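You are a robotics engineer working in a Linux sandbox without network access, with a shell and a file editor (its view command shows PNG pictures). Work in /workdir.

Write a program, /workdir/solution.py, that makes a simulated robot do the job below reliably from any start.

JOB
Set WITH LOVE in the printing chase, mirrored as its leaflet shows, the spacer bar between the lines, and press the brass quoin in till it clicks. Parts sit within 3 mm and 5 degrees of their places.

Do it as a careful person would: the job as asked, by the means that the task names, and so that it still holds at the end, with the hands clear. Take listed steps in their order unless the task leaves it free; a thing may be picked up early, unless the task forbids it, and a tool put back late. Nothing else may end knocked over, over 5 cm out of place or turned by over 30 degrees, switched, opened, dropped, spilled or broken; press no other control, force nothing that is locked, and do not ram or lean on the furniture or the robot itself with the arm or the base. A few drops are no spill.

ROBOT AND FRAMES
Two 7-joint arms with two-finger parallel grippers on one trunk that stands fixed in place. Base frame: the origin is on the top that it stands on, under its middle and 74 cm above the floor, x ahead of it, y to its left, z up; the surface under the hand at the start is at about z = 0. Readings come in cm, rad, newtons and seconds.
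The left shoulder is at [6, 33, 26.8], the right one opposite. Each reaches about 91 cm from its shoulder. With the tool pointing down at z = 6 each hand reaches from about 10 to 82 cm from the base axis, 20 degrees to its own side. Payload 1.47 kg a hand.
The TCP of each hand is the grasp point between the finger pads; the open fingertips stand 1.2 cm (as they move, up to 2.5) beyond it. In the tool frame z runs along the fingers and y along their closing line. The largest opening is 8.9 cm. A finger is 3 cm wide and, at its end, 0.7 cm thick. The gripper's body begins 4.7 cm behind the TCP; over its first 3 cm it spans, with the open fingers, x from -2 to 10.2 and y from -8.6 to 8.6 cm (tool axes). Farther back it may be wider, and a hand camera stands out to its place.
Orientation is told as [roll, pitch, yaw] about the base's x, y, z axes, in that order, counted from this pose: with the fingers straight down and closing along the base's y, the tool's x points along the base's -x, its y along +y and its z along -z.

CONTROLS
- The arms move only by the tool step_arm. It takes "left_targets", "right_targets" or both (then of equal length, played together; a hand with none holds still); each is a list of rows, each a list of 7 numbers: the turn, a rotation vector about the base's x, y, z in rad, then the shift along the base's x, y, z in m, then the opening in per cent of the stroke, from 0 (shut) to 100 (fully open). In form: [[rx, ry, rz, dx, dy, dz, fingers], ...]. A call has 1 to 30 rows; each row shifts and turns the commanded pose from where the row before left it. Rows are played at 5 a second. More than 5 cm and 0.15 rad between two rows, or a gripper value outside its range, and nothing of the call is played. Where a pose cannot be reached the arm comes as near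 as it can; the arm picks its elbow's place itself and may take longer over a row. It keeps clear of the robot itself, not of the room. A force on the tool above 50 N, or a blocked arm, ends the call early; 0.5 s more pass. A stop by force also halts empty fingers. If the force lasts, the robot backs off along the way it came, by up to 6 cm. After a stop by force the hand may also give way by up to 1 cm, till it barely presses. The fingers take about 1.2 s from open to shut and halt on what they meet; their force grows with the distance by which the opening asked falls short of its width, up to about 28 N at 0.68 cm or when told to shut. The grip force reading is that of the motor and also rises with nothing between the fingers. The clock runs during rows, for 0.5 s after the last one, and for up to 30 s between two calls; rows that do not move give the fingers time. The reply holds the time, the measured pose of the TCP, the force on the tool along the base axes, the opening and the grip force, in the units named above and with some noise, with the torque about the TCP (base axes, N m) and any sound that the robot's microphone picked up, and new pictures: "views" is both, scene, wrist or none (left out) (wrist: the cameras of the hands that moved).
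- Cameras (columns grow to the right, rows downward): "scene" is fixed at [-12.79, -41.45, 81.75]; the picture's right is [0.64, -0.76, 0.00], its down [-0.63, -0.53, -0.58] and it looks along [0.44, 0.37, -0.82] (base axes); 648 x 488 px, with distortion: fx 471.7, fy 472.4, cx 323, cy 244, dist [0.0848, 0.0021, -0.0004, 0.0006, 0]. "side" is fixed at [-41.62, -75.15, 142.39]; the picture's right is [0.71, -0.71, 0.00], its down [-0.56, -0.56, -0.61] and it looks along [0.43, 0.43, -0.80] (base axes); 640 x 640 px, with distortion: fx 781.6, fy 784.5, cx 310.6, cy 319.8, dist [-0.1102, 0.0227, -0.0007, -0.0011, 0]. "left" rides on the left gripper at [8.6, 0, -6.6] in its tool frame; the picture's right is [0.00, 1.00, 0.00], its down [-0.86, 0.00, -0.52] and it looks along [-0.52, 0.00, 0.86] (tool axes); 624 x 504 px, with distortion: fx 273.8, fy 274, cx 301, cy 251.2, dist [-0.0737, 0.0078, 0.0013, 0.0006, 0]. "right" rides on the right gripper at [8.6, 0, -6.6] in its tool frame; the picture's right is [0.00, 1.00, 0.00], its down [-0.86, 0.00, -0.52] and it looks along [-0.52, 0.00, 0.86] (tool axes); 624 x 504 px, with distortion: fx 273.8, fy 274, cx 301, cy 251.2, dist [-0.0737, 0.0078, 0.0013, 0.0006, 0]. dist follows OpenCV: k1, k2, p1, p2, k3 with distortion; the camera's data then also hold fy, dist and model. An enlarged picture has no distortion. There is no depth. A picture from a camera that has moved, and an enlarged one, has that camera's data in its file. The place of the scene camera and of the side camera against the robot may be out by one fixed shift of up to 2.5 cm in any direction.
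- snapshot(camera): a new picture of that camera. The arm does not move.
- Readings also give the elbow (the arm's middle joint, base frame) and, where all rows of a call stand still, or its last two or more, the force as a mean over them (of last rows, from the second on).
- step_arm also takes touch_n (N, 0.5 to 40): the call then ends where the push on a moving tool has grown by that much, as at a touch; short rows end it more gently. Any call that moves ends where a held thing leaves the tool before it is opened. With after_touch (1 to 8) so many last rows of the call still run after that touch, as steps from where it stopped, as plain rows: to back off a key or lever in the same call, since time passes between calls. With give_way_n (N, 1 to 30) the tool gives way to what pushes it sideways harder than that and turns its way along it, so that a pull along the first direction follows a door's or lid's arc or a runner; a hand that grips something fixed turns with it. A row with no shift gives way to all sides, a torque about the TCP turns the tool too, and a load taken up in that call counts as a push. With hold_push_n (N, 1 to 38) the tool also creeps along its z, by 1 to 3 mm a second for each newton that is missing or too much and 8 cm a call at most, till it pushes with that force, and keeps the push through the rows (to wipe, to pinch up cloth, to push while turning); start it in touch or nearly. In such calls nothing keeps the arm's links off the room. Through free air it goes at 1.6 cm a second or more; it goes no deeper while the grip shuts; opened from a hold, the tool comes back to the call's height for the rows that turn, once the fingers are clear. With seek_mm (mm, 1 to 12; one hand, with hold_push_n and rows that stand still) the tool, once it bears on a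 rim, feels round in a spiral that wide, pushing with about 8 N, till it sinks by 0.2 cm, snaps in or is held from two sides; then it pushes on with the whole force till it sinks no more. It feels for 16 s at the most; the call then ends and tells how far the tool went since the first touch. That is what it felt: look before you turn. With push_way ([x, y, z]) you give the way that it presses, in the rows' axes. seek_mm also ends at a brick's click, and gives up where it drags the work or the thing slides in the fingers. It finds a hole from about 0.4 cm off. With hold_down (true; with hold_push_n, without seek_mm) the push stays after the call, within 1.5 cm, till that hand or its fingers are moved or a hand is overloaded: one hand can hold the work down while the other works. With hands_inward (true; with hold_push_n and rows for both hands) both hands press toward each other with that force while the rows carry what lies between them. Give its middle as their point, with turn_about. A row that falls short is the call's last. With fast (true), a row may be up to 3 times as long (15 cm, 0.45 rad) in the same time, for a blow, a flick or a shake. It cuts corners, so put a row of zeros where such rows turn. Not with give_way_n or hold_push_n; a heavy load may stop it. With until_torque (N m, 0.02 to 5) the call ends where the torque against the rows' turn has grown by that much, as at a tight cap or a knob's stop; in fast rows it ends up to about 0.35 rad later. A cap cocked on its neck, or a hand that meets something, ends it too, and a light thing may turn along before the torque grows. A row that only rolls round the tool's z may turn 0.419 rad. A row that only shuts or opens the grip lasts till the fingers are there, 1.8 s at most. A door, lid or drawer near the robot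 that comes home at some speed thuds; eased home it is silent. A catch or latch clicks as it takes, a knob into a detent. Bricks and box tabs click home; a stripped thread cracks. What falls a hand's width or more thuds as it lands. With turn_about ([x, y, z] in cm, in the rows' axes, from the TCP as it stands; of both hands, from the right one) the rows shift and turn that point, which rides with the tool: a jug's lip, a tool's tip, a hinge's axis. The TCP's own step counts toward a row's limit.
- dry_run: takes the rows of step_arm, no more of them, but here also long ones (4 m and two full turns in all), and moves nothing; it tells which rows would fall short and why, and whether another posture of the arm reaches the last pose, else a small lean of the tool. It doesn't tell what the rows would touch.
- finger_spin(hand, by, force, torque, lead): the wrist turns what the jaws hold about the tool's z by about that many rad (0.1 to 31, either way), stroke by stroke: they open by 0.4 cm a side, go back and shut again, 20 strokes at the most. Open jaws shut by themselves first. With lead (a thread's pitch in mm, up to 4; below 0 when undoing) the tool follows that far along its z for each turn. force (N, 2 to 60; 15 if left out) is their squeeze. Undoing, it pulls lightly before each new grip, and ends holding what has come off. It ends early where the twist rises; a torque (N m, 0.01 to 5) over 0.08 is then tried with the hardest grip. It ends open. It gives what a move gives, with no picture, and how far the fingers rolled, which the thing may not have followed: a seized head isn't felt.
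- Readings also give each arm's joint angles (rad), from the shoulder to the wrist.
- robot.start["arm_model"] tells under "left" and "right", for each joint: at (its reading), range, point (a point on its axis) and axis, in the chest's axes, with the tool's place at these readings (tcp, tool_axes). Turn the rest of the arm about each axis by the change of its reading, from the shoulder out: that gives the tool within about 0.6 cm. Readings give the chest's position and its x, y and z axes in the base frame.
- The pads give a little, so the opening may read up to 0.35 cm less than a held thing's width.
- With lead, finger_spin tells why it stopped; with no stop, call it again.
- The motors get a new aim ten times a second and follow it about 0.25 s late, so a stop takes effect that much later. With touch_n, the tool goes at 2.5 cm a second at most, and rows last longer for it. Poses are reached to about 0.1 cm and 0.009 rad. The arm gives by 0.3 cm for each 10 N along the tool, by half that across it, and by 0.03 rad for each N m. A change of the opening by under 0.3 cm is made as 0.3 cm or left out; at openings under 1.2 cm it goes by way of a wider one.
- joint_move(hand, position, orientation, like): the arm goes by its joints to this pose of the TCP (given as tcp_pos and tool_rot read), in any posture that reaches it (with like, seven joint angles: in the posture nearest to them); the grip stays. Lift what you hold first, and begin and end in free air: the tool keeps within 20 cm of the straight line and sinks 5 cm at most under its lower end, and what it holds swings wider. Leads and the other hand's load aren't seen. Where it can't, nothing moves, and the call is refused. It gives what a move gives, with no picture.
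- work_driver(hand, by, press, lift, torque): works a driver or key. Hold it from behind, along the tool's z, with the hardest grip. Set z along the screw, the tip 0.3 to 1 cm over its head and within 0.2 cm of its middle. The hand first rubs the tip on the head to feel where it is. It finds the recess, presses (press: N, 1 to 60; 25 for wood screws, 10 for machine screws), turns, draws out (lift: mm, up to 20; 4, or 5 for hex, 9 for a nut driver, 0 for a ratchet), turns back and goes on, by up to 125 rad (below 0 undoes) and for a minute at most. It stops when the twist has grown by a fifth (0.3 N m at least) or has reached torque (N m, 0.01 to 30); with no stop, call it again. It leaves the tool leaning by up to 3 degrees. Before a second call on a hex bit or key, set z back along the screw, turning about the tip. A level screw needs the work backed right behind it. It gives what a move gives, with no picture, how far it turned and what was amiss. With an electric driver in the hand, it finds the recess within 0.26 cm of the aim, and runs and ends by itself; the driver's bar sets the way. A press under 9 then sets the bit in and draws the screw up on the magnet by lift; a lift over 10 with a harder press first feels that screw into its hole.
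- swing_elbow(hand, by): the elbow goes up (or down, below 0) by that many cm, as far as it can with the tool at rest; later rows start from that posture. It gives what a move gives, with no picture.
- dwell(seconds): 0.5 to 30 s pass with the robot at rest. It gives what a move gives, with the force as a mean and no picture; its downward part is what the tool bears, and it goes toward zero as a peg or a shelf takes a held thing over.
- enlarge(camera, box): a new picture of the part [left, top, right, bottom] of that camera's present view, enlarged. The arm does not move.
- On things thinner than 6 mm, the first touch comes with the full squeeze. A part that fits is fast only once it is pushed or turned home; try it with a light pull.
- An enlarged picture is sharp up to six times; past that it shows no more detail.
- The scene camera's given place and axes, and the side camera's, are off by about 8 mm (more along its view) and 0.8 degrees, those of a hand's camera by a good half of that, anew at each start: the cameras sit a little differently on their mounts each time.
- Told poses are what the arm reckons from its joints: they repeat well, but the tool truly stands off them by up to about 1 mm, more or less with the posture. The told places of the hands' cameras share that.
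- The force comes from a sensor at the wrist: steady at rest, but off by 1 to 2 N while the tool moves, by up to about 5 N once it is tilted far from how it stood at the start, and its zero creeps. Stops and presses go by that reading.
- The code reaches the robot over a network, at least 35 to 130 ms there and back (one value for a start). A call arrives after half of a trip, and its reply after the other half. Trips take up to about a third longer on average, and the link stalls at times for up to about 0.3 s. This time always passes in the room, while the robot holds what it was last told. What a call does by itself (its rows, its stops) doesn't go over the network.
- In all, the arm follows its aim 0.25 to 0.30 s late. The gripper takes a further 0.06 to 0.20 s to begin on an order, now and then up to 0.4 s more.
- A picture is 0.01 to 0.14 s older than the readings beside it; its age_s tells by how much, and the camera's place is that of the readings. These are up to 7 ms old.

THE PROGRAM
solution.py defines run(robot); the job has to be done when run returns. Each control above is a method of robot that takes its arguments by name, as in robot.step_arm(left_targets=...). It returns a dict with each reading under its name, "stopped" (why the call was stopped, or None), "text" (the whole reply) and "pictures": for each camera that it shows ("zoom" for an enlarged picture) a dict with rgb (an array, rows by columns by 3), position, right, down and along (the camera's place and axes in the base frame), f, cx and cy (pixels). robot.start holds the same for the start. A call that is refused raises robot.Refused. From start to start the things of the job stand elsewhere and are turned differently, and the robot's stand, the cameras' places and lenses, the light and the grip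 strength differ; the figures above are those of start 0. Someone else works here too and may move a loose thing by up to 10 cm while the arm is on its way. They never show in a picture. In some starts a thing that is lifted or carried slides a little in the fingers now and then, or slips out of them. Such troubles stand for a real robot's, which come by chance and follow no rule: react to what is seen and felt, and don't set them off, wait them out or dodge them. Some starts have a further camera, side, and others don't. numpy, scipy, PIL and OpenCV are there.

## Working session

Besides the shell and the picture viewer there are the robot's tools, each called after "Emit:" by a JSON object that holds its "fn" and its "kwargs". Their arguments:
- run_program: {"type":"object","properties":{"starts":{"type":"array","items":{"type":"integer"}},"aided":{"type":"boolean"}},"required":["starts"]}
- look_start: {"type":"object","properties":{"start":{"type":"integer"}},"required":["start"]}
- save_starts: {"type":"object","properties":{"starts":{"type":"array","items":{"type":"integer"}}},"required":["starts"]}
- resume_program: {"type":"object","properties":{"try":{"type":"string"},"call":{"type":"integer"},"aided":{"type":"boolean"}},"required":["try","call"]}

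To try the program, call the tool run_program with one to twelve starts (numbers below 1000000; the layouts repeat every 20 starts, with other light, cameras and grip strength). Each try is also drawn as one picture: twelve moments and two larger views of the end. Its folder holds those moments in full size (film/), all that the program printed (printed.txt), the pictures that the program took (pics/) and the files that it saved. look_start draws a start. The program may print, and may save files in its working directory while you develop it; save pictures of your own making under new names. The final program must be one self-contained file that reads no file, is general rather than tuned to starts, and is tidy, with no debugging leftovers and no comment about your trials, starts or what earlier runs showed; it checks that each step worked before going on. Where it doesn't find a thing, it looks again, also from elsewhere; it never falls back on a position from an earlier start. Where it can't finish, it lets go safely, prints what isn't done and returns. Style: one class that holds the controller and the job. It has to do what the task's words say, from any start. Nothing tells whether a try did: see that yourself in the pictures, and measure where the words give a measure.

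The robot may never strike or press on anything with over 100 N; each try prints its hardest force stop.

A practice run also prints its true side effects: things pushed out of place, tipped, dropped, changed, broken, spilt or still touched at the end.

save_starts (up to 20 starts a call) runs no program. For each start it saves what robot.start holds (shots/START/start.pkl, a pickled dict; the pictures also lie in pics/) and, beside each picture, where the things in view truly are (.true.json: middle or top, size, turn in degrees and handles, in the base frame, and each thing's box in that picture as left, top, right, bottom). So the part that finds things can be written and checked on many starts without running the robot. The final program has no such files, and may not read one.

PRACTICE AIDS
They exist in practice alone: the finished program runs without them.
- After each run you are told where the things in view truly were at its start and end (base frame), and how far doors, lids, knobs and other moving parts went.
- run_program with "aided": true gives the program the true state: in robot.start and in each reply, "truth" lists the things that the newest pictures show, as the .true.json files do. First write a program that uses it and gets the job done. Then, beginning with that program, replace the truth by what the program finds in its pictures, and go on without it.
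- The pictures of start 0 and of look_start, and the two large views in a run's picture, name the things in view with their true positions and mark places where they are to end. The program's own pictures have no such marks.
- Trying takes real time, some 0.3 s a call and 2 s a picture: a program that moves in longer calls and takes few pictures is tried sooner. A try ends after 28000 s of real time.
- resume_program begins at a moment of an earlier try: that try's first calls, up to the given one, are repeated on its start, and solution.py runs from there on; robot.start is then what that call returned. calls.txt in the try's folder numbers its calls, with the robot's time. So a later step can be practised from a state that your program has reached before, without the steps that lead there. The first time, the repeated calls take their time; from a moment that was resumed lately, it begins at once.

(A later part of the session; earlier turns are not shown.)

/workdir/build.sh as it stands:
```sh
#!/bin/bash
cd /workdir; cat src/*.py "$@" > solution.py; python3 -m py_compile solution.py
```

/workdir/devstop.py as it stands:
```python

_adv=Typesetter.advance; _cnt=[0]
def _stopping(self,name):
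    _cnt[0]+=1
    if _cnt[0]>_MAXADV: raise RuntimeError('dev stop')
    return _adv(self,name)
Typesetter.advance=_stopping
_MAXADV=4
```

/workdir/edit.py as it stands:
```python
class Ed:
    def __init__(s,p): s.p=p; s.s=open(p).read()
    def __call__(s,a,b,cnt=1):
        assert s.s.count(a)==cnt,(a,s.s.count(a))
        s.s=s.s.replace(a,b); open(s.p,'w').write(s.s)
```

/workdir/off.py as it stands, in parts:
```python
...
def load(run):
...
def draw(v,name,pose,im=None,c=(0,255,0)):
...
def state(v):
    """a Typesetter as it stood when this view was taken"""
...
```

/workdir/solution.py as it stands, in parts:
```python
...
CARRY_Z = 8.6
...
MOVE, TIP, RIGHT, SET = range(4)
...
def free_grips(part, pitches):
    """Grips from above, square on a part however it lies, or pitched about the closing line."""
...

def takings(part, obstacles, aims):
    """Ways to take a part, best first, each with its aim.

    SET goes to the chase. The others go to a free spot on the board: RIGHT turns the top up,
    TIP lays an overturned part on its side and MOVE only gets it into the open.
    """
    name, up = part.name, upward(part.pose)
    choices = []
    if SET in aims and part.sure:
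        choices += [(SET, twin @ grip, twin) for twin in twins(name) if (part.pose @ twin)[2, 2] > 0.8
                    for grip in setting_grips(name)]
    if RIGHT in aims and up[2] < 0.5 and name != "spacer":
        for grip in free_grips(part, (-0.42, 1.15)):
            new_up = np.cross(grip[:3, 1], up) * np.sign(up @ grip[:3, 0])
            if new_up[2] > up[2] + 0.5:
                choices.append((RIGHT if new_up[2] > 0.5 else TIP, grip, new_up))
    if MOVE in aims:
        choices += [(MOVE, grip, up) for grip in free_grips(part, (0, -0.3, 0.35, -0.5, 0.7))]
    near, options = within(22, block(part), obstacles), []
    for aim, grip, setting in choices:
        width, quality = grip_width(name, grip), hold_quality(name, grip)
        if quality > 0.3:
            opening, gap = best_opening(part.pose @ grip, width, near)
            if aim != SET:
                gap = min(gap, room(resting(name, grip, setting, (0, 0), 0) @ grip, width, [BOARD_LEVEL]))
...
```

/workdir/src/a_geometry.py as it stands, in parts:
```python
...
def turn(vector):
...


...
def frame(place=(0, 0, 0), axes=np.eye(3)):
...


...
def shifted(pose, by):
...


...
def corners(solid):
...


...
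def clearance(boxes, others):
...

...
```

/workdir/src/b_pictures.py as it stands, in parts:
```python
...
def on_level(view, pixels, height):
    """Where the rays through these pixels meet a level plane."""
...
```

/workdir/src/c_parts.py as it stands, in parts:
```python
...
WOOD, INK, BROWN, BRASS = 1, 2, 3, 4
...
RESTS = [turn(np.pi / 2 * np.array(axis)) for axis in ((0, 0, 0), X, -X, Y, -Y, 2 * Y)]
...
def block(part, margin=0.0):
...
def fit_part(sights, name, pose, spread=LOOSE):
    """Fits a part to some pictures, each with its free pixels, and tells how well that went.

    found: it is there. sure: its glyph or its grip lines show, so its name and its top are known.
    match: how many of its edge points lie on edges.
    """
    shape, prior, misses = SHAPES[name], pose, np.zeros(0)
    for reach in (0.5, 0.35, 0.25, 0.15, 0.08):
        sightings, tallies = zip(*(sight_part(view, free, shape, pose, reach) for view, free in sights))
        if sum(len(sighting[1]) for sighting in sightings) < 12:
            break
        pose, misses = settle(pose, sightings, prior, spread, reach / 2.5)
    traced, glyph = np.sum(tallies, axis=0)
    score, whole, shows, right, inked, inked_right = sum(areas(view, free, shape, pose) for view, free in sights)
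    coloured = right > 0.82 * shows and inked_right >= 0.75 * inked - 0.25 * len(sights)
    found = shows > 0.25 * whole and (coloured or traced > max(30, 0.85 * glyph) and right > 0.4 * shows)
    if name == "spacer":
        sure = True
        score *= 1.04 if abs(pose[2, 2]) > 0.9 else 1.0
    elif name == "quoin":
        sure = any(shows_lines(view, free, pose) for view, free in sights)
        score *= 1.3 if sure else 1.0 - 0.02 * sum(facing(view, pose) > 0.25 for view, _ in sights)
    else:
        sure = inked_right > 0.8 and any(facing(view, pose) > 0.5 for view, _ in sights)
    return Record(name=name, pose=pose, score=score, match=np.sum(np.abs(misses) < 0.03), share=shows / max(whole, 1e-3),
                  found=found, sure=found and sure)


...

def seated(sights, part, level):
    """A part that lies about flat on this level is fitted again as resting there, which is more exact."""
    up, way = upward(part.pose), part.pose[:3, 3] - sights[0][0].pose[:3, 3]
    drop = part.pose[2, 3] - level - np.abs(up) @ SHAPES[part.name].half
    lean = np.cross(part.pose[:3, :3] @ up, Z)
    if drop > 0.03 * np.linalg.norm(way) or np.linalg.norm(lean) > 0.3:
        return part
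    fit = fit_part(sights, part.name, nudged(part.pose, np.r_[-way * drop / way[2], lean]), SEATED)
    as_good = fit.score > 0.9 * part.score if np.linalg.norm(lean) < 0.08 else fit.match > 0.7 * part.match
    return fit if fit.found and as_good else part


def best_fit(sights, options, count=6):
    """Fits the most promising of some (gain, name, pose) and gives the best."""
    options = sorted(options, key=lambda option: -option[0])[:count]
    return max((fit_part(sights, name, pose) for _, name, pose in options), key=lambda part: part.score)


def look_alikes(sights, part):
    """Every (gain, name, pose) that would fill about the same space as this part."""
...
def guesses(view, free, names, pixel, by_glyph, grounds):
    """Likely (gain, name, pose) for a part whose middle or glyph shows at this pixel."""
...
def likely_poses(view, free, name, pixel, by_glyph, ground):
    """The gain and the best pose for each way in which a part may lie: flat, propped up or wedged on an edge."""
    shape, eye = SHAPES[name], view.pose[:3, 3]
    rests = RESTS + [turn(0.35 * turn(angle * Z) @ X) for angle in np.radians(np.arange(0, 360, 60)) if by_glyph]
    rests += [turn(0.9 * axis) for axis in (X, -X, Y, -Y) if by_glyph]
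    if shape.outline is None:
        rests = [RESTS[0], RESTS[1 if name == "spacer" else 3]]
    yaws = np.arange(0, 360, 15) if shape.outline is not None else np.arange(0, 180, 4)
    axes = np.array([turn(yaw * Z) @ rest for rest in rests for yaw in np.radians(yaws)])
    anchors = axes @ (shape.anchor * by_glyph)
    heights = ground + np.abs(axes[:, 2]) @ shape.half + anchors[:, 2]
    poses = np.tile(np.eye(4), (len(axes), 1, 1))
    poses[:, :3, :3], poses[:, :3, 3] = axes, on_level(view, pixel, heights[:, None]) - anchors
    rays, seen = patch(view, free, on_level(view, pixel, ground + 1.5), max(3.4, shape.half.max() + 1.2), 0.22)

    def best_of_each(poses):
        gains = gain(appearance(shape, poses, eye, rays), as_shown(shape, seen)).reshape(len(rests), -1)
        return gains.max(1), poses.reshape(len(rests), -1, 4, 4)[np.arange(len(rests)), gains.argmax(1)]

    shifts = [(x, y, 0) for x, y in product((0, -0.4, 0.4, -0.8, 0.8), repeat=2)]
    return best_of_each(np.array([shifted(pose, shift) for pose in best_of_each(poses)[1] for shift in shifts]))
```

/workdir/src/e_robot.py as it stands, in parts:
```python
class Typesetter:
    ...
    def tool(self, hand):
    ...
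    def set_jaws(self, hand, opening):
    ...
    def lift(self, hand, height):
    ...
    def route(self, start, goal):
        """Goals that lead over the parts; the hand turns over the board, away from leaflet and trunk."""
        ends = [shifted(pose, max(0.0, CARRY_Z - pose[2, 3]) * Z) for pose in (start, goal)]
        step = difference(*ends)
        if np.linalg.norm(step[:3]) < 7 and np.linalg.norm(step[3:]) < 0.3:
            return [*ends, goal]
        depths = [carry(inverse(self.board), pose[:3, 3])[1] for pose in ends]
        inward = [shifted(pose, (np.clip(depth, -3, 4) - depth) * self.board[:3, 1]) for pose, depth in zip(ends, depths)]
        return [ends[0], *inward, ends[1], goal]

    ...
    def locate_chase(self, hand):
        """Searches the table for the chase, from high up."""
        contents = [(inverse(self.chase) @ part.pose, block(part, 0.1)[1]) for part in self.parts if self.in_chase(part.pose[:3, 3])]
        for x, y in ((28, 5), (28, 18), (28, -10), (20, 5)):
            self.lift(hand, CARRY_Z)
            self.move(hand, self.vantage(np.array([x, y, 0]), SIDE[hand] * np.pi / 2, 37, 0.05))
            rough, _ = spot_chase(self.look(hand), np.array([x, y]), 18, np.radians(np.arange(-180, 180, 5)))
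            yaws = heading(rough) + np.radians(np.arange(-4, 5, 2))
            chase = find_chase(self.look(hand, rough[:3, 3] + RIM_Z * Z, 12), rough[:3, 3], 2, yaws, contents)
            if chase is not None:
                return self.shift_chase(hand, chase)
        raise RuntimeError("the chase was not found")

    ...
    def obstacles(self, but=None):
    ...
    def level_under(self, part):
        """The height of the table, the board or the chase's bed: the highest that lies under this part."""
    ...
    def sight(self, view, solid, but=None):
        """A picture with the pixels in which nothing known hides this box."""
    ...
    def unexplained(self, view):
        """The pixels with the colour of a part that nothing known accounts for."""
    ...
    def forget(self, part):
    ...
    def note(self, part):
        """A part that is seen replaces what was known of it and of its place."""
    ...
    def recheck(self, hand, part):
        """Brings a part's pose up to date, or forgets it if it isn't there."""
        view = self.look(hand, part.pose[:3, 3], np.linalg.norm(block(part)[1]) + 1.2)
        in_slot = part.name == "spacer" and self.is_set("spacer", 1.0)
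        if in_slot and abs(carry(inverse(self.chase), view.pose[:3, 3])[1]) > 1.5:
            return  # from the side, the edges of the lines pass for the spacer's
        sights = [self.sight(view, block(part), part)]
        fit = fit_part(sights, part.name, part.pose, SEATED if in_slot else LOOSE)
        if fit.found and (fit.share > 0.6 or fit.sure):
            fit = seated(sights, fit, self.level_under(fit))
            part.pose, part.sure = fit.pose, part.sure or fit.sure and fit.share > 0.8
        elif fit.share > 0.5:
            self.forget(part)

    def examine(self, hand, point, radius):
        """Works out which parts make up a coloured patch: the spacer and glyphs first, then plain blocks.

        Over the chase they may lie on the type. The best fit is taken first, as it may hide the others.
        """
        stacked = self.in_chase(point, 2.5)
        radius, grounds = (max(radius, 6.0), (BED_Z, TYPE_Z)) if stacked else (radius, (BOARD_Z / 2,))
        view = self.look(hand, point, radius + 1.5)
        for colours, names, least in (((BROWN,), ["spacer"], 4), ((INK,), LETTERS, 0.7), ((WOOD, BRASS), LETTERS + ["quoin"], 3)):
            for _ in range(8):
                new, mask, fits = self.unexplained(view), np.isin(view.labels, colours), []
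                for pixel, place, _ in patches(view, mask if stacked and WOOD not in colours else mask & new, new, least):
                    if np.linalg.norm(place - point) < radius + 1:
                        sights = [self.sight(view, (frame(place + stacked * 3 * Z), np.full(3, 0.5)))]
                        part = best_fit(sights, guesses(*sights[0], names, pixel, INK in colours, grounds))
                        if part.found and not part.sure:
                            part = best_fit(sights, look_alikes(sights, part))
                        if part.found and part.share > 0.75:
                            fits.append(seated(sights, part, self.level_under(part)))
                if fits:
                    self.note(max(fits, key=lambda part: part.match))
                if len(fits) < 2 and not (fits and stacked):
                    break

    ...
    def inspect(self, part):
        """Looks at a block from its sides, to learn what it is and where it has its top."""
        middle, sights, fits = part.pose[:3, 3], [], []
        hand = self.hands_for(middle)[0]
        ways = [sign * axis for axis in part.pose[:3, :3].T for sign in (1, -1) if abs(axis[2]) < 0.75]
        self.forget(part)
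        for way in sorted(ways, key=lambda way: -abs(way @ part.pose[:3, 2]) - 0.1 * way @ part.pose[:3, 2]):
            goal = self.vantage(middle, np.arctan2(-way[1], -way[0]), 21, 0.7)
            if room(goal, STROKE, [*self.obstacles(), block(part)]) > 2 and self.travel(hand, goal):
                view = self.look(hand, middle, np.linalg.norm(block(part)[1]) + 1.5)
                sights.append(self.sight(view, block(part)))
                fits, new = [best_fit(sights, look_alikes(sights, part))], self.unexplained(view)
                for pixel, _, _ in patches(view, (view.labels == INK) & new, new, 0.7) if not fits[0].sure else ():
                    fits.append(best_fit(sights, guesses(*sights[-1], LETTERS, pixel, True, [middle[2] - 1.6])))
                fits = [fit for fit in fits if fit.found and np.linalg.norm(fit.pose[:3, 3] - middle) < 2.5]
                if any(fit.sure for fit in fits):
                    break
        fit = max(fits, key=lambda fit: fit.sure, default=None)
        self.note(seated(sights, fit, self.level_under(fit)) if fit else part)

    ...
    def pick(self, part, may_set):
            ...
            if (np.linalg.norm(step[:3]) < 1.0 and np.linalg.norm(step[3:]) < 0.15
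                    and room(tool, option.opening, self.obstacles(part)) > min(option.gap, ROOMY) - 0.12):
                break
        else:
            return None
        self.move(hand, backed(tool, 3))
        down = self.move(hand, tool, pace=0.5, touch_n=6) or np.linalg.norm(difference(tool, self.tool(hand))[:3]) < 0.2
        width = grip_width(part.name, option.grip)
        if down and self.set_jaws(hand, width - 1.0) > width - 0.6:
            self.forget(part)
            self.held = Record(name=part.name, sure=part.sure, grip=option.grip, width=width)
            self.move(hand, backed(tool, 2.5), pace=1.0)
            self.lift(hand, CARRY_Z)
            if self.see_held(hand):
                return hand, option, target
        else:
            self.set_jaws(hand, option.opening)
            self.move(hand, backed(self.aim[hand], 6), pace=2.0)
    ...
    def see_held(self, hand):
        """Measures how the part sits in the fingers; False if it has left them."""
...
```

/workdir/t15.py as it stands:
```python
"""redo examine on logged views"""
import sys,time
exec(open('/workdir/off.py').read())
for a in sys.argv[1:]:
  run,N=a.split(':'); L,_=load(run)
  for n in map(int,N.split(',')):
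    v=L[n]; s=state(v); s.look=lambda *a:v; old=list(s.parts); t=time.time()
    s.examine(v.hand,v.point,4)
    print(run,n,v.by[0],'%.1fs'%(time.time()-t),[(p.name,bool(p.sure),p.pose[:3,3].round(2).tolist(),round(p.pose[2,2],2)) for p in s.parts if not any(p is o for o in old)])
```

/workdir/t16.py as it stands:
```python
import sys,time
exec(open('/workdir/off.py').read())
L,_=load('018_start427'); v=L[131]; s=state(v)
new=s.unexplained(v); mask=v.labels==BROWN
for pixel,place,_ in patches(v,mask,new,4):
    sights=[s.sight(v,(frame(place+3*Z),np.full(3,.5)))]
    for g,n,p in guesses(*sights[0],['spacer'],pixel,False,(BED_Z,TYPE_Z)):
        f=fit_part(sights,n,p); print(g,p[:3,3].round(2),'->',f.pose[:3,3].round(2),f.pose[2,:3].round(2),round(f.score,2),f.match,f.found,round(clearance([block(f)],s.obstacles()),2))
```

```bash
cd /workdir && cat > /tmp/e1.py <<'EOF'
from edit import Ed
rep=Ed('src/c_parts.py')
rep('''    rests = RESTS + [turn(0.35 * turn(angle * Z) @ X) for angle in np.radians(np.arange(0, 360, 60)) if by_glyph]
    rests += [turn(0.9 * axis) for axis in (X, -X, Y, -Y) if by_glyph]
    if shape.outline is None:
        rests = [RESTS[0], RESTS[1 if name == "spacer" else 3]]
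''','''    rests = RESTS + [turn(0.35 * turn(angle * Z) @ X) for angle in np.radians(np.arange(0, 360, 60)) if by_glyph]
    rests += [turn(0.9 * axis) for axis in (X, -X, Y, -Y) if by_glyph]
    if name == "spacer":
        rests = [turn(slope * Y) for slope in (0, 0.17, -0.17, 0.34, -0.34)]
    elif name == "quoin":
        rests = [turn(slope * X) @ rest for slope in (0, 0.22, -0.22) for rest in (RESTS[0], RESTS[3])]
''')
rep('''    if name == "spacer":
        sure = True
        score *= 1.04 if abs(pose[2, 2]) > 0.9 else 1.0
''','''    if name == "spacer":
        sure = True
''')
rep('''def seated(sights, part, level):
    """A part that lies about flat on this level is fitted again as resting there, which is more exact."""''','''def seated(sights, part, level, obstacles):
    """A part that lies about flat on this level is fitted again as resting there, which is more exact."""''')
rep('''    return fit if fit.found and as_good else part
''','''    return fit if fit.found and as_good and clearance([block(fit)], obstacles) > -0.4 else part
''')
rep=Ed('src/e_robot.py')
rep('fit = seated(sights, fit, self.level_under(fit))','fit = seated(sights, fit, self.level_under(fit), self.obstacles(part))')
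rep('fits.append(seated(sights, part, self.level_under(part)))','fits.append(seated(sights, part, self.level_under(part), self.obstacles()))')
rep('self.note(seated(sights, fit, self.level_under(fit)) if fit else part)','self.note(seated(sights, fit, self.level_under(fit), self.obstacles()) if fit else part)')
EOF
python /tmp/e1.py && python t16.py; python t15.py 018_start427:131;  grep -a "note .*\(spacer\|quoin\)" runs/01[468]_*/printed.txt | awk '$2>200' | cut -c6-130
```

```text
283 [28.7  -1.72  2.  ] -> [28.73 -1.81  1.99] [0.02 0.05 1.  ] 9.9 78 True -1.11
255 [28.77 -1.47  2.91] -> [28.87 -1.01  2.9 ] [-0.19 -0.38  0.9 ] 7.07 150 False -0.37
268 [28.77 -1.47  2.91] -> [28.7  -1.78  2.39] [0.09 0.14 0.99] 10.46 143 True -1.0
251 [28.84 -0.83  3.76] -> [28.76 -0.82  3.34] [-0.38 -0.08  0.92] 8.59 116 False -0.72
245 [28.84 -1.23  3.76] -> [28.7  -0.97  3.49] [0.35 0.16 0.92] 9.34 99 True -1.16
204 [28.88 -1.07  4.33] -> [28.99 -1.02  4.22] [ 0.   -0.14  0.99] 7.42 70 False 0.42
165 [28.95 -0.82  5.24] -> [28.79 -1.1   5.24] [-0.19  0.01  0.98] 6.85 77 False 1.23
183 [28.95 -0.82  5.24] -> [28.87 -1.03  5.1 ] [0.29 0.13 0.95] 9.35 64 True 0.69
127 [29.01 -0.98  6.09] -> [28.87 -0.99  6.1 ] [-0.31  0.04  0.95] 5.78 76 False 1.49
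173 [29.01 -0.98  6.09] -> [29.06 -0.9   5.95] [0.37 0.11 0.92] 8.57 56 False 0.75
018_start427 131 examine 0.7s [('spacer', True, [28.7, -1.78, 2.39], np.float64(0.99))]
014_start423/printed.txt: 657.6    note #193 <spacer [28.23  2.49  1.98] yaw 75.1 tilt 0.0> share 1.00
014_start423/printed.txt: 749.8     note #221 <spacer [30.1   1.53  1.98] yaw 90.1 tilt 0.0> share 0.90
014_start424/printed.txt: 519.4    note #143 <spacer [26.94  3.16  2.52] yaw 67.6 tilt 12.1> share 1.00
014_start424/printed.txt: 628.9     note #191 <spacer [30.14  1.48  1.97] yaw 90.1 tilt 0.0> share 0.93
014_start426/printed.txt: 428.3    note #130 <spacer [33.86  8.98  2.07] yaw 121.7 tilt 11.1> share 1.00
014_start426/printed.txt: 468.6    note #170 <spacer [33.19  9.81  2.05] yaw 122.1 tilt 8.6> share 0.80
014_start426/printed.txt: 505.1    note #195 <spacer [34.07 11.22  1.86] yaw 121.7 tilt 0.0> share 1.00
014_start426/printed.txt: 515.2    note #205 <spacer [33.46  9.85  1.91] yaw 122.5 tilt 0.0> share 0.79
016_start421/printed.txt: 445.9    note #129 <spacer [29.04  0.2   1.97] yaw 81.8 tilt 0.0> share 1.00
016_start421/printed.txt:1163.1    note #356 <quoin [27.28  8.65  4.13] yaw 87.3 tilt 27.4> share 0.91
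016_start421/printed.txt:1271.8    note #431 <quoin [27.41  8.63  4.57] yaw 95.0 tilt 10.2> share 1.00
016_start423/printed.txt: 761.5    note #221 <spacer [31.35  5.6   4.36] yaw 117.3 tilt 1.6> share 0.86
016_start424/printed.txt: 363.4    note #113 <spacer [26.16 -5.75  2.41] yaw 98.9 tilt 14.1> share 1.00
016_start424/printed.txt: 997.1    note #282 <quoin [41.75 23.79  1.28] yaw 26.8 tilt 90.0> share 1.00
016_start424/printed.txt:1091.0    note #309 <quoin? [30.62  9.21  3.54] yaw -134.7 tilt 84.8> share 0.99
016_start424/printed.txt:1101.9    note #310 <quoin [30.61  9.44  3.19] yaw -52.9 tilt 88.8> share 1.00
016_start426/printed.txt: 555.7    note #162 <spacer [27.26  2.9   2.26] yaw 71.3 tilt 6.8> share 1.00
018_start426/printed.txt: 482.8    note #132 <spacer [31.29  6.99  4.26] yaw 113.1 tilt 3.1> share 1.00
018_start426/printed.txt:1284.1    note #348 <quoin [32.13 22.5   1.6 ] yaw 132.1 tilt 0.0> share 1.00
018_start427/printed.txt: 529.1    note #131 <spacer [28.67 -1.71  2.06] yaw 104.4 tilt 90.0> share 1.00
018_start435/printed.txt: 445.0    note #127 <spacer [33.67  7.32  4.24] yaw 121.2 tilt 0.8> share 0.82
018_start435/printed.txt: 896.8   note #259 <spacer [30.01  2.26  2.01] yaw 88.5 tilt 0.0> share 0.86
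018_start435/printed.txt:1350.2    note #420 <quoin [28.36 18.64  1.28] yaw -167.6 tilt 90.0> share 1.00
018_start437/printed.txt: 574.9    note #148 <spacer [26.01 -3.34  1.97] yaw 83.4 tilt 0.0> share 1.00
018_start437/printed.txt:1174.3    note #352 <quoin [32.94  4.69  4.39] yaw 58.1 tilt 2.9> share 0.81
```

```bash
cd /workdir && grep -n "RIM_Z\|BED_Z\|WELL\|BOARD" src/b_pictures.py | head -12; cat > t16.py <<'EOF'
import sys,time
exec(open('/workdir/off.py').read())
L,_=load('018_start427'); v=L[131]; s=state(v)
sights=[s.sight(v,(frame(np.array([28.6,-1,5])),np.full(3,.5)))]
ims=[]
for roll in (0,np.pi/2):
  for slope in (0.17,-0.17,.25,-.25):
    p=frame((28.65,-1,2.9),turn(np.radians(104.4)*Z)@turn(slope*Y)@turn(roll*X))
    f=fit_part(sights,'spacer',p); print(roll,slope,'->',f.pose[:3,3].round(2),f.pose[2,:3].round(2),round(f.score,2),f.match,f.found,round(clearance([block(f)],s.obstacles()),2))
    if slope==.17: ims.append(draw(v,'spacer',f.pose)[60:430,220:400])
cv2.imwrite('v/s.png',cv2.resize(np.hstack(ims+[v.rgb[60:430,220:400]])[...,::-1],None,fx=2,fy=2))
EOF
python t16.py
```

```text
101:    plan = np.stack([*np.meshgrid(ticks + near[0], ticks + near[1]), np.full((len(ticks),) * 2, RIM_Z)], -1)
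112:        points += (eye - points) * (RIM_Z - height) / (eye[2] - height)
118:        rim, well = ([drawn(centred(half), z, yaw) for z in (BED_Z, RIM_Z)] for half in (RIM, WELL))
119:        paint(pattern, drawn(centred(BED), BED_Z, yaw), (0.5, 0))
122:        paint(pattern, drawn(rectangle(*BRASS_STRIP), BED_Z, yaw), (0.3, 0.8))
123:        paint(pattern, drawn(rectangle(*NAME_PLATE), RIM_Z, yaw), (0.4, 0.7))
133:    for name, outline, height in (("well", centred(WELL), RIM_Z), ("rim", centred(RIM), RIM_Z),
134:                                  ("bed", centred(BED), BED_Z - 0.04), ("plate", rectangle(*NAME_PLATE), RIM_Z + 0.05),
135:                                  ("strip", rectangle(*BRASS_STRIP), BED_Z + 0.01)):
140:                          for z in (RIM_Z, BED_Z))
151:            shows = (at_rim < WELL - 0.15).all(1) | (name == "plate")
163:        scale = view.f / np.linalg.norm(view.pose[:3, 3] - carry(chase, RIM_Z * Z))
0 0.17 -> [28.87 -1.01  2.9 ] [-0.2  -0.38  0.9 ] 7.08 151 False -0.38
0 -0.17 -> [28.64 -1.1   2.77] [0.11 0.14 0.98] 10.17 125 True -0.78
0 0.25 -> [28.87 -1.    2.91] [-0.22 -0.38  0.9 ] 7.14 150 False -0.46
0 -0.25 -> [28.57 -1.1   2.43] [0.2  0.14 0.97] 10.01 113 True -1.49
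1.5707963267948966 0.17 -> [28.64 -1.12  2.85] [-0.14  0.99 -0.04] 11.28 161 True -0.0
1.5707963267948966 -0.17 -> [28.65 -1.09  3.03] [ 0.03  1.   -0.05] 11.18 151 True -0.24
1.5707963267948966 0.25 -> [28.63 -1.12  2.84] [-0.15  0.99 -0.03] 11.29 163 True -0.06
1.5707963267948966 -0.25 -> [28.65 -1.09  3.03] [ 0.04  1.   -0.05] 11.18 149 True -0.27
```

View /workdir/v/s.png

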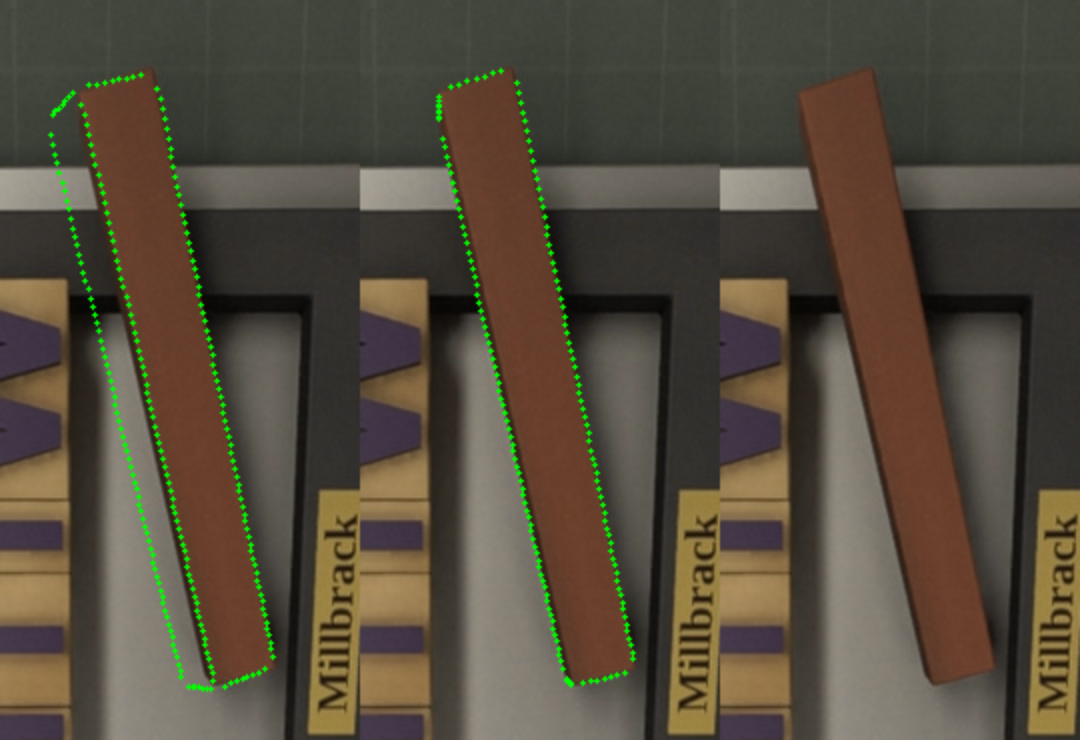

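```bash
cd /workdir && cat > /tmp/e1.py <<'EOF'
from edit import Ed
rep=Ed('src/c_parts.py')
rep('''    if name == "spacer":
        rests = [turn(slope * Y) for slope in (0, 0.17, -0.17, 0.34, -0.34)]
    elif name == "quoin":
        rests = [turn(slope * X) @ rest for slope in (0, 0.22, -0.22) for rest in (RESTS[0], RESTS[3])]
''','''    if shape.outline is None:
        along, across = (X, Y) if name == "spacer" else (Y, X)
        rests = [turn(slope * across) @ turn(roll * along) for slope, roll in product((0, 0.2, -0.2, np.pi / 2), (0, np.pi / 2))]
''')
rep('''    if name == "spacer":
        sure = True
''','''    if name == "spacer":
        sure = True
        score *= 1.04 if abs(pose[2, 2]) > 0.9 else 1.0
''')
rep=Ed('src/d_grips.py')
rep('''def takings(part, obstacles, aims):
    """Ways to take a part, best first, each with its aim.

    SET goes to the chase. The others go to a free spot on the board: RIGHT turns the top up,
    TIP lays an overturned part on its side and MOVE only gets it into the open.
    """''','''def turns_to_go(name, up):
    """The quarter turns till a part has its top up. The spacer is too long to be held by its ends."""
    return np.abs(up) @ (1, 2, 0) if name == "spacer" else 1 - up[2]


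def takings(part, obstacles, aims):
    """Ways to take a part, best first, each with its aim.

    SET goes to the chase. The others go to a free spot on the board: RIGHT turns the top up,
    TIP is the first of two such quarter turns and MOVE only gets the part into the open.
    """''')
rep('''    if RIGHT in aims and up[2] < 0.5 and name != "spacer":
        for grip in free_grips(part, (-0.42, 1.15)):
            new_up = np.cross(grip[:3, 1], up) * np.sign(up @ grip[:3, 0])
            if new_up[2] > up[2] + 0.5:
                choices.append((RIGHT if new_up[2] > 0.5 else TIP, grip, new_up))
''','''    if RIGHT in aims:
        for grip in free_grips(part, (-0.42, 1.15)):
            new_up = np.round(np.cross(grip[:3, 1], up)) * np.sign(up @ grip[:3, 0])
            if turns_to_go(name, new_up) < turns_to_go(name, up):
                choices.append((TIP if turns_to_go(name, new_up) else RIGHT, grip, new_up))
''')
rep=Ed('src/e_robot.py')
rep('''        ends = [shifted(pose, max(0.0, CARRY_Z - pose[2, 3]) * Z) for pose in (start, goal)]
''','''        height = max([CARRY_Z, *(corners(block(part))[:, 2].max() + 4.6 for part in self.parts)])
        ends = [shifted(pose, max(0.0, height - pose[2, 3]) * Z) for pose in (start, goal)]
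''')
rep('''        if down and self.set_jaws(hand, width - 1.0) > width - 0.6:
''','''        opening = self.set_jaws(hand, width - 1.0) if down else 0.0
        if part.name == "spacer" and 0.1 < abs(opening - width) < 0.3:
            part.pose, opening = part.pose @ frame(axes=RESTS[1]), 0.0  # by its width, it lies on another side
        if opening > width - 0.6:
''')
rep('''            self.lift(hand, CARRY_Z)
            if self.see_held(hand):
''','''            self.lift(hand, max(CARRY_Z, tool[2, 3] + 4))
            if self.see_held(hand):
''')
EOF
python /tmp/e1.py && python t15.py 018_start427:131 016_start421:129,356,431 016_start423:221 016_start424:113,282,309 016_start426:162 018_start426:132,348 018_start435:127,420 018_start437:148,352 014_start426:170; sed -i 's/_MAXADV=.*/_MAXADV=5/' devstop.py;  python mkresume.py 018_start427 516.8 devstop.py
```

```text
018_start427 131 examine 1.1s [('spacer', True, [28.71, -1.09, 3.4], np.float64(-0.07))]
016_start421 129 examine 0.8s [('spacer', True, [29.12, 0.67, 2.93], np.float64(1.0))]
016_start421 356 examine 1.3s [('quoin', True, [27.12, 9.0, 3.28], np.float64(0.9))]
016_start421 431 examine 1.1s [('quoin', True, [27.4, 8.69, 3.09], np.float64(0.99))]
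016_start423 221 examine 11.7s [('spacer', True, [31.62, 4.63, 2.07], np.float64(0.99)), ('T', True, [32.48, 7.34, 3.49], np.float64(0.69))]
016_start424 113 examine 1.0s [('spacer', True, [26.15, -5.75, 2.41], np.float64(0.97))]
016_start424 282 inspect 0.7s []
016_start424 309 examine 2.0s [('quoin', False, [30.6, 9.36, 3.2], np.float64(-0.06))]
016_start426 162 examine 0.6s [('spacer', True, [27.25, 2.89, 2.25], np.float64(0.99))]
018_start426 132 examine 7.6s [('T', True, [32.43, 8.61, 2.56], np.float64(1.0))]
018_start426 348 examine 0.7s [('quoin', True, [32.13, 22.5, 1.6], np.float64(1.0))]
018_start435 127 examine 2.4s [('spacer', True, [33.58, 7.37, 3.42], np.float64(1.0))]
018_start435 420 examine 1.0s [('quoin', True, [28.36, 18.64, 1.28], np.float64(-0.0))]
018_start437 148 examine 0.5s [('spacer', True, [26.0, -2.88, 3.38], np.float64(1.0))]
018_start437 352 examine 3.0s [('quoin', True, [33.11, 4.96, 3.19], np.float64(1.0))]
014_start426 170 examine 3.2s []
call 354
```

```bash
cd /workdir && cat > t16.py <<'EOF'
import sys,time
exec(open('/workdir/off.py').read())
_bf=best_fit
def best_fit(sights,options,count=6):
    if options and options[0][1] in('spacer',NAME) and all(o[1]==options[0][1] for o in options) or NAME=='quoin' and any(o[1]=='quoin' for o in options):
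        for k,(g,n,p) in enumerate(sorted(options,key=lambda o:-o[0])[:16]):
            if n not in('spacer','quoin'): continue
            f=fit_part(sights,n,p)
            if f.found: print('   ',k,g,n,'z0 %.1f'%p[2,3],'->',f.pose[:3,3].round(2),f.pose[2,:3].round(2),'score %.2f'%f.score,f.match,'share %.2f'%f.share,'pen %.2f'%clearance([block(f)],S.obstacles()))
    return _bf(sights,options,count)
NAME=sys.argv[1]
for a in sys.argv[2:]:
  run,N=a.split(':'); L,_=load(run)
  for n in map(int,N.split(',')):
    v=L[n]; S=s=state(v); s.look=lambda *a:v; old=list(s.parts); print(run,n)
    s.examine(v.hand,v.point,4)
    print('  =>',[(p.name,bool(p.sure),p.pose[:3,3].round(2).tolist(),float(round(p.pose[2,2],2))) for p in s.parts if not any(p is o for o in old)])
EOF
python t16.py spacer 018_start427:131 016_start421:129 016_start423:221 018_start426:132 018_start435:127 018_start437:148 | cut -c1-130
```

```text
018_start427 131
    0 300 spacer z0 2.1 -> [28.64 -1.57  2.11] [-0.07  1.   -0.  ] score 10.87 151 share 1.00 pen -0.86
    1 287 spacer z0 3.2 -> [28.71 -1.09  3.4 ] [ 0.03  1.   -0.07] score 11.32 158 share 1.00 pen 0.14
    2 283 spacer z0 2.0 -> [28.73 -1.81  1.99] [0.02 0.05 1.  ] score 10.29 78 share 1.00 pen -1.11
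    3 276 spacer z0 3.2 -> [28.64 -1.12  2.88] [-0.14  0.99 -0.04] score 11.27 162 share 1.00 pen 0.06
    4 264 spacer z0 3.1 -> [28.7  -1.39  3.01] [0.05 0.12 0.99] score 10.94 127 share 1.00 pen -0.28
    6 240 spacer z0 4.4 -> [28.86 -1.09  4.41] [-0.09  0.99 -0.1 ] score 10.49 142 share 1.00 pen 0.80
    7 207 spacer z0 5.5 -> [29.   -1.05  5.44] [ 0.04  0.99 -0.15] score 9.59 144 share 1.00 pen 0.87
  => [('spacer', True, [28.71, -1.09, 3.4], -0.07)]
016_start421 129
    0 345 spacer z0 3.1 -> [29.13  0.68  3.11] [ 0.02 -0.04  1.  ] score 13.38 143 share 1.00 pen -0.01
    1 333 spacer z0 2.0 -> [29.07  0.32  2.09] [-0.05 -0.08  1.  ] score 13.01 136 share 1.00 pen -0.82
    2 331 spacer z0 3.2 -> [29.07  0.69  3.11] [ 0.04  0.99 -0.16] score 12.92 126 share 1.00 pen -0.34
    3 328 spacer z0 3.1 -> [29.12  0.67  2.93] [-0.04 -0.03  1.  ] score 13.38 138 share 1.00 pen 0.04
    4 308 spacer z0 3.2 -> [29.11  0.63  3.2 ] [-0.12  0.98  0.16] score 12.58 145 share 1.00 pen 0.09
    5 305 spacer z0 2.1 -> [28.97  0.64  2.48] [-0.08  1.   -0.  ] score 11.33 80 share 1.00 pen -0.34
    6 272 spacer z0 5.5 -> [29.13  0.58  5.6 ] [0.06 1.   0.04] score 11.51 123 share 1.00 pen 1.48
    7 262 spacer z0 4.4 -> [29.12  0.59  4.45] [-0.07  0.99  0.09] score 11.95 132 share 1.00 pen 0.12
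    8 260 spacer z0 4.3 -> [29.18  0.61  4.08] [-0.03 -0.16  0.99] score 11.25 124 share 0.99 pen -0.07
    9 247 spacer z0 5.4 -> [29.1   0.57  5.39] [0.19 0.02 0.98] score 11.37 67 share 0.99 pen 1.35
    10 245 spacer z0 5.5 -> [29.09  0.54  5.69] [-0.11  0.99 -0.  ] score 11.03 124 share 1.00 pen 0.72
  => [('spacer', True, [29.12, 0.67, 2.93], 1.0)]
016_start423 221
    0 358 spacer z0 3.1 -> [31.56  4.97  3.12] [ 0.05 -0.07  1.  ] score 13.45 114 share 0.93 pen -1.09
    1 344 spacer z0 2.0 -> [31.62  4.63  2.07] [-0.02 -0.14  0.99] score 13.48 106 share 0.97 pen -1.37
    2 333 spacer z0 3.1 -> [31.42  5.24  3.19] [-0.08 -0.06  0.99] score 13.41 102 share 0.90 pen -0.78
    3 324 spacer z0 3.2 -> [31.53  5.03  3.21] [0.06 0.98 0.19] score 12.88 116 share 0.92 pen -1.02
    4 321 spacer z0 3.2 -> [31.4   5.29  3.29] [-0.14  0.97  0.18] score 12.91 106 share 0.90 pen -0.71
    5 306 spacer z0 2.1 -> [31.6   4.7   2.19] [-0.02  0.97  0.26] score 12.90 108 share 0.96 pen -1.33
    6 281 spacer z0 4.3 -> [31.35  5.6   4.38] [-0.02  0.01  1.  ] score 13.44 115 share 0.86 pen 0.18
    7 279 spacer z0 5.5 -> [31.57  5.4   5.48] [0.1  0.99 0.06] score 12.26 108 share 0.88 pen 0.52
    8 277 spacer z0 5.4 -> [31.37  5.77  5.24] [0.1  0.03 0.99] score 13.07 106 share 0.85 pen 0.40
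    9 266 spacer z0 5.5 -> [31.15  6.22  5.56] [-0.12  0.99  0.04] score 12.24 105 share 0.84 pen 1.76
    10 263 spacer z0 4.4 -> [31.31  5.71  4.5 ] [-0.05  0.99  0.11] score 12.96 105 share 0.85 pen 0.30
    11 260 spacer z0 5.4 -> [31.24  6.1   5.35] [-0.08 -0.01  1.  ] score 12.06 58 share 0.84 pen 1.49
  => [('spacer', True, [31.62, 4.63, 2.07], 0.99), ('T', True, [32.48, 7.34, 3.49], 0.69)]
018_start426 132
    0 379 spacer z0 3.1 -> [31.38  6.51  2.99] [ 0.08 -0.1   0.99] score 14.55 109 share 1.00 pen -1.15
    1 375 spacer z0 3.1 -> [31.09  7.27  3.44] [-0.03 -0.08  1.  ] score 15.24 118 share 1.00 pen -0.87
    2 361 spacer z0 2.0 -> [30.93  7.36  2.13] [ 0.05 -0.17  0.99] score 14.31 112 share 1.00 pen -1.10
    3 359 spacer z0 3.2 -> [31.09  7.27  3.38] [-0.02  0.98  0.21] score 14.66 112 share 1.00 pen -1.07
    4 357 spacer z0 3.2 -> [31.06  7.31  3.28] [0.11 0.97 0.2 ] score 14.19 115 share 1.00 pen -1.14
    5 335 spacer z0 2.1 -> [30.93  7.36  2.26] [0.07 0.96 0.28] score 13.69 112 share 1.00 pen -1.10
    6 321 spacer z0 5.5 -> [31.34  7.18  5.53] [0.11 0.99 0.06] score 14.66 124 share 1.00 pen 1.14
    7 311 spacer z0 5.4 -> [31.28  7.18  5.03] [0.17 0.06 0.98] score 15.64 126 share 1.00 pen 0.64
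    8 300 spacer z0 4.3 -> [31.3   6.98  4.26] [ 0.06 -0.01  1.  ] score 15.31 116 share 1.00 pen -0.02
    9 297 spacer z0 5.5 -> [31.06  7.83  5.56] [-0.05  1.    0.07] score 13.88 110 share 1.00 pen 1.09
    10 292 spacer z0 4.4 -> [31.21  7.23  4.43] [0.04 0.99 0.14] score 15.11 126 share 1.00 pen -0.01
    11 280 spacer z0 5.4 -> [31.12  7.65  5.3 ] [-0.01  0.02  1.  ] score 14.52 107 share 1.00 pen 0.97
  => [('T', True, [32.43, 8.61, 2.56], 1.0)]
018_start435 127
    0 313 spacer z0 3.1 -> [33.58  7.37  3.42] [-0.08 -0.05  1.  ] score 12.02 119 share 0.82 pen -0.04
    1 304 spacer z0 3.1 -> [33.54  7.39  3.16] [ 0.05 -0.08  1.  ] score 11.61 120 share 0.81 pen -0.19
    2 289 spacer z0 2.0 -> [33.47  7.41  2.36] [-0.03 -0.12  0.99] score 11.38 111 share 0.81 pen -0.92
    3 287 spacer z0 3.2 -> [33.58  7.37  3.4 ] [-0.01  0.98  0.19] score 11.43 116 share 0.82 pen 0.08
    4 279 spacer z0 3.2 -> [33.56  7.39  3.34] [0.05 0.98 0.2 ] score 11.23 115 share 0.81 pen -0.17
    5 261 spacer z0 5.5 -> [33.78  7.3   5.54] [0.09 0.99 0.07] score 11.28 122 share 0.83 pen 0.92
    6 257 spacer z0 2.1 -> [33.98  6.54  2.19] [-0.02  0.96  0.26] score 10.48 104 share 0.80 pen -1.20
    7 257 spacer z0 4.3 -> [33.67  7.32  4.24] [-0.01 -0.    1.  ] score 12.48 137 share 0.82 pen 0.13
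    8 256 spacer z0 5.4 -> [33.71  7.29  4.91] [0.15 0.07 0.99] score 12.18 136 share 0.82 pen 0.31
    9 244 spacer z0 5.4 -> [33.46  7.92  5.38] [-0.16 -0.02  0.99] score 10.45 58 share 0.84 pen 1.54
    10 243 spacer z0 4.4 -> [33.67  7.34  4.38] [0.03 0.99 0.13] score 11.85 127 share 0.82 pen 0.31
    11 242 spacer z0 5.5 -> [33.41  7.93  5.56] [-0.08  1.    0.06] score 10.77 112 share 0.84 pen 1.37
    12 133 spacer z0 6.7 -> [34.37  6.54  6.72] [-1.    0.08 -0.03] score 5.85 87 share 1.00 pen -0.93
    13 131 spacer z0 6.7 -> [34.38  6.51  6.8 ] [-0.99  0.12 -0.03] score 6.34 90 share 1.00 pen -0.84
  => [('spacer', True, [33.58, 7.37, 3.42], 1.0)]
018_start437 148
    0 367 spacer z0 3.1 -> [26.   -2.88  3.38] [ 0.08 -0.01  1.  ] score 13.46 166 share 1.00 pen 0.19
    1 358 spacer z0 3.1 -> [26.01 -2.86  3.26] [ 0.04 -0.01  1.  ] score 13.40 154 share 1.00 pen 0.15
    2 351 spacer z0 2.0 -> [25.98 -3.11  2.51] [-0.    0.06  1.  ] score 13.06 160 share 1.00 pen -0.57
    3 336 spacer z0 3.2 -> [25.95 -2.62  3.29] [-0.39  0.92  0.02] score 11.60 98 share 1.00 pen -0.83
    4 334 spacer z0 3.2 -> [25.94 -2.89  3.43] [0.12 0.99 0.05] score 11.64 89 share 1.00 pen 0.02
    5 315 spacer z0 2.1 -> [25.89 -2.79  2.1 ] [-0.  1.  0.] score 10.59 74 share 1.00 pen -1.02
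    6 285 spacer z0 5.5 -> [25.94 -3.06  5.84] [0.12 0.99 0.03] score 11.60 148 share 1.00 pen 2.45
    7 283 spacer z0 4.3 -> [25.94 -2.94  4.28] [-0.   -0.01  1.  ] score 12.49 113 share 1.00 pen 1.23
    8 272 spacer z0 4.4 -> [25.96 -2.94  4.45] [ 0.03  1.   -0.09] score 12.21 150 share 1.00 pen 1.21
    9 264 spacer z0 5.4 -> [25.91 -2.99  5.24] [0.28 0.11 0.95] score 10.82 80 share 1.00 pen 1.52
    10 260 spacer z0 5.5 -> [25.87 -3.03  5.7 ] [ 0.01  1.   -0.08] score 11.03 131 share 1.00 pen 2.51
    12 127 spacer z0 6.7 -> [25.9  -3.19  6.76] [-0.99 -0.17  0.01] score 6.23 93 share 1.00 pen -0.73
    13 127 spacer z0 6.7 -> [25.9  -3.18  6.76] [-0.99  0.17 -0.01] score 6.25 92 share 1.00 pen -0.73
  => [('spacer', True, [26.0, -2.88, 3.38], 1.0)]
```

```bash
cd /workdir && cat > /tmp/e1.py <<'EOF'
from edit import Ed
rep=Ed('src/c_parts.py')
rep('''def best_fit(sights, options, count=6):
    """Fits the most promising of some (gain, name, pose) and gives the best."""
    options = sorted(options, key=lambda option: -option[0])[:count]
    return max((fit_part(sights, name, pose) for _, name, pose in options), key=lambda part: part.score)
''','''def best_fit(sights, options, obstacles):
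    """Fits the most promising of some (gain, name, pose) and gives the best; it should rest on something."""
    fits = [fit_part(sights, name, pose) for _, name, pose in sorted(options, key=lambda option: -option[0])[:10]]
    return max(fits, key=lambda part: part.score * np.interp(abs(clearance([block(part)], obstacles)), (0.2, 1.2), (1, 0.88)))
''')
rep("on_level(view, pixel, ground + 1.5), max(3.4,","on_level(view, pixel, 2.5), max(3.4,")
rep=Ed('src/e_robot.py')
rep('''                        part = best_fit(sights, guesses(*sights[0], names, pixel, INK in colours, grounds))
                        if part.found and not part.sure:
                            part = best_fit(sights, look_alikes(sights, part))
                        if part.found and part.share > 0.75:
                            fits.append(seated(sights, part, self.level_under(part), self.obstacles()))
''','''                        part = best_fit(sights, guesses(*sights[0], names, pixel, INK in colours, grounds), obstacles)
                        if part.found and not part.sure:
                            part = best_fit(sights, look_alikes(sights, part), obstacles)
                        if part.found and part.share > 0.75:
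                            fits.append(seated(sights, part, self.level_under(part), obstacles))
''')
rep('''                new, mask, fits = self.unexplained(view), np.isin(view.labels, colours), []
''','''                new, mask, obstacles, fits = self.unexplained(view), np.isin(view.labels, colours), self.obstacles(), []
''')
rep('''        self.forget(part)
        for way in sorted(ways,''','''        self.forget(part)
        obstacles = self.obstacles()
        for way in sorted(ways,''')
rep("[*self.obstacles(), block(part)]","[*obstacles, block(part)]")
rep("best_fit(sights, look_alikes(sights, part))], self","best_fit(sights, look_alikes(sights, part), obstacles)], self")
rep("[middle[2] - 1.6])))","[middle[2] - 1.6]), obstacles))")
rep("self.level_under(fit), self.obstacles()) if fit","self.level_under(fit), obstacles) if fit")
EOF
python /tmp/e1.py && python t15.py 018_start427:131 016_start421:129,356,431 016_start423:221,358 016_start424:113,309 016_start426:162,222 018_start426:132,348 018_start435:127,420 018_start437:148,352 014_start426:170,130; ls t*.py
```

```text
018_start427 131 examine 2.2s [('spacer', True, [28.64, -1.12, 2.88], np.float64(-0.04))]
016_start421 129 examine 1.2s [('spacer', True, [29.12, 0.67, 2.93], np.float64(1.0))]
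016_start421 356 examine 1.9s [('quoin', True, [27.12, 9.0, 3.28], np.float64(0.9))]
016_start421 431 examine 2.1s [('quoin', True, [27.41, 8.63, 4.6], np.float64(0.98))]
016_start423 221 examine 11.4s [('spacer', True, [31.35, 5.6, 4.38], np.float64(1.0))]
016_start423 358 examine 2.9s [('W', False, [27.43, 1.05, 5.32], np.float64(0.09))]
016_start424 113 examine 1.6s [('spacer', True, [26.17, -5.68, 2.97], np.float64(0.96))]
016_start424 309 examine 3.8s [('quoin', False, [30.6, 9.36, 3.2], np.float64(-0.06))]
016_start426 162 examine 1.8s [('spacer', True, [27.29, 3.13, 3.05], np.float64(-0.13))]
016_start426 222 examine 5.7s [('O', False, [27.58, 8.89, 3.4], np.float64(0.54))]
018_start426 132 examine 5.3s [('spacer', True, [31.2, 7.22, 4.33], np.float64(1.0))]
018_start426 348 examine 1.8s [('quoin', True, [32.13, 22.5, 1.6], np.float64(1.0))]
018_start435 127 examine 5.7s [('spacer', True, [33.67, 7.32, 4.24], np.float64(1.0))]
018_start435 420 examine 2.6s [('quoin', True, [28.36, 18.64, 1.28], np.float64(-0.0))]
018_start437 148 examine 1.5s [('spacer', True, [26.0, -2.88, 3.38], np.float64(1.0))]
018_start437 352 examine 6.6s [('quoin', True, [32.95, 4.7, 4.36], np.float64(1.0))]
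014_start426 170 examine 1.5s [('spacer', True, [32.8, 10.99, 3.44], np.float64(0.99))]
014_start426 130 examine 8.0s [('spacer', True, [32.78, 11.26, 4.27], np.float64(1.0))]
t1.py
t10.py
t11.py
t12.py
t13.py
t14.py
t15.py
t16.py
t2.py
t3.py
t4.py
t5.py
t6.py
t7.py
t8.py
t9.py
```

```bash
cd /workdir && sed -i 's/np.linalg.norm(fit.pose\[:3, 3\] - middle) < 2.5/np.linalg.norm(fit.pose[:3, 3] - middle) < 3/' src/e_robot.py && cat > t17.py <<'EOF'
"""redo all examine views of runs, compare with online"""
import sys,time
exec(open('/workdir/off.py').read())
for run in sys.argv[1:]:
    L,_=load(run); n=bad=0; t=time.time()
    for v in L[:-1]:
        if v.by[0]!='examine' or v.t>200: continue
        s=state(v); s.look=lambda *a:v; old=list(s.parts)
        s.examine(v.hand,v.point,4)
        new=[p for p in s.parts if not any(p is o for o in old)]
        on=[q for q in L[v.n+1].parts if not any(q[0]==o.name and np.allclose(q[1],o.pose) for o in old)]
        n+=1
        same=len(new)==len(on) and all(any(q[0]==p.name and q[2]==p.sure and np.linalg.norm(q[1][:3,3]-p.pose[:3,3])<.3 for q in on) for p in new)
        if not same: print(run,v.n,[(p.name,bool(p.sure),p.pose[:3,3].round(1).tolist()) for p in new],'online',[(q[0],bool(q[2]),q[1][:3,3].round(1).tolist()) for q in on])
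    print(run,n,'views %.0fs'%(time.time()-t))
EOF
(python t17.py 018_start426 018_start427 018_start435 018_start437 016_start421 016_start423 > /tmp/a.txt &  python t17.py 013_start404 013_start416 013_start400 013_start405 013_start412 013_start414 > /tmp/b.txt; wait); cat /tmp/a.txt /tmp/b.txt
```

```text
018_start426 12 views 36s
018_start427 13 views 38s
018_start435 12 views 31s
018_start437 12 views 31s
016_start421 15 [('I', True, [44.4, 20.0, 1.3])] online [('I', True, [44.1, 19.9, 1.8])]
016_start421 14 views 36s
016_start423 13 views 34s
013_start404 14 views 42s
013_start416 12 views 34s
013_start400 12 [('T', True, [14.5, -10.9, 1.6])] online []
013_start400 16 [('quoin', True, [35.0, 20.1, 1.6]), ('I', True, [38.2, 25.0, 1.5])] online [('quoin', True, [35.0, 20.1, 1.6])]
013_start400 34 [('spacer', True, [35.1, -24.1, 1.3]), ('V', True, [38.8, -25.6, 1.8])] online [('I', True, [38.7, -25.1, 1.8]), ('spacer', True, [35.1, -24.1, 1.3])]
013_start400 16 views 46s
013_start405 12 views 28s
013_start412 12 views 30s
013_start414 12 views 26s
```

```bash
cd /workdir && python mkresume.py 018_start427 516.8 devstop.py
```

```text
call 354
```

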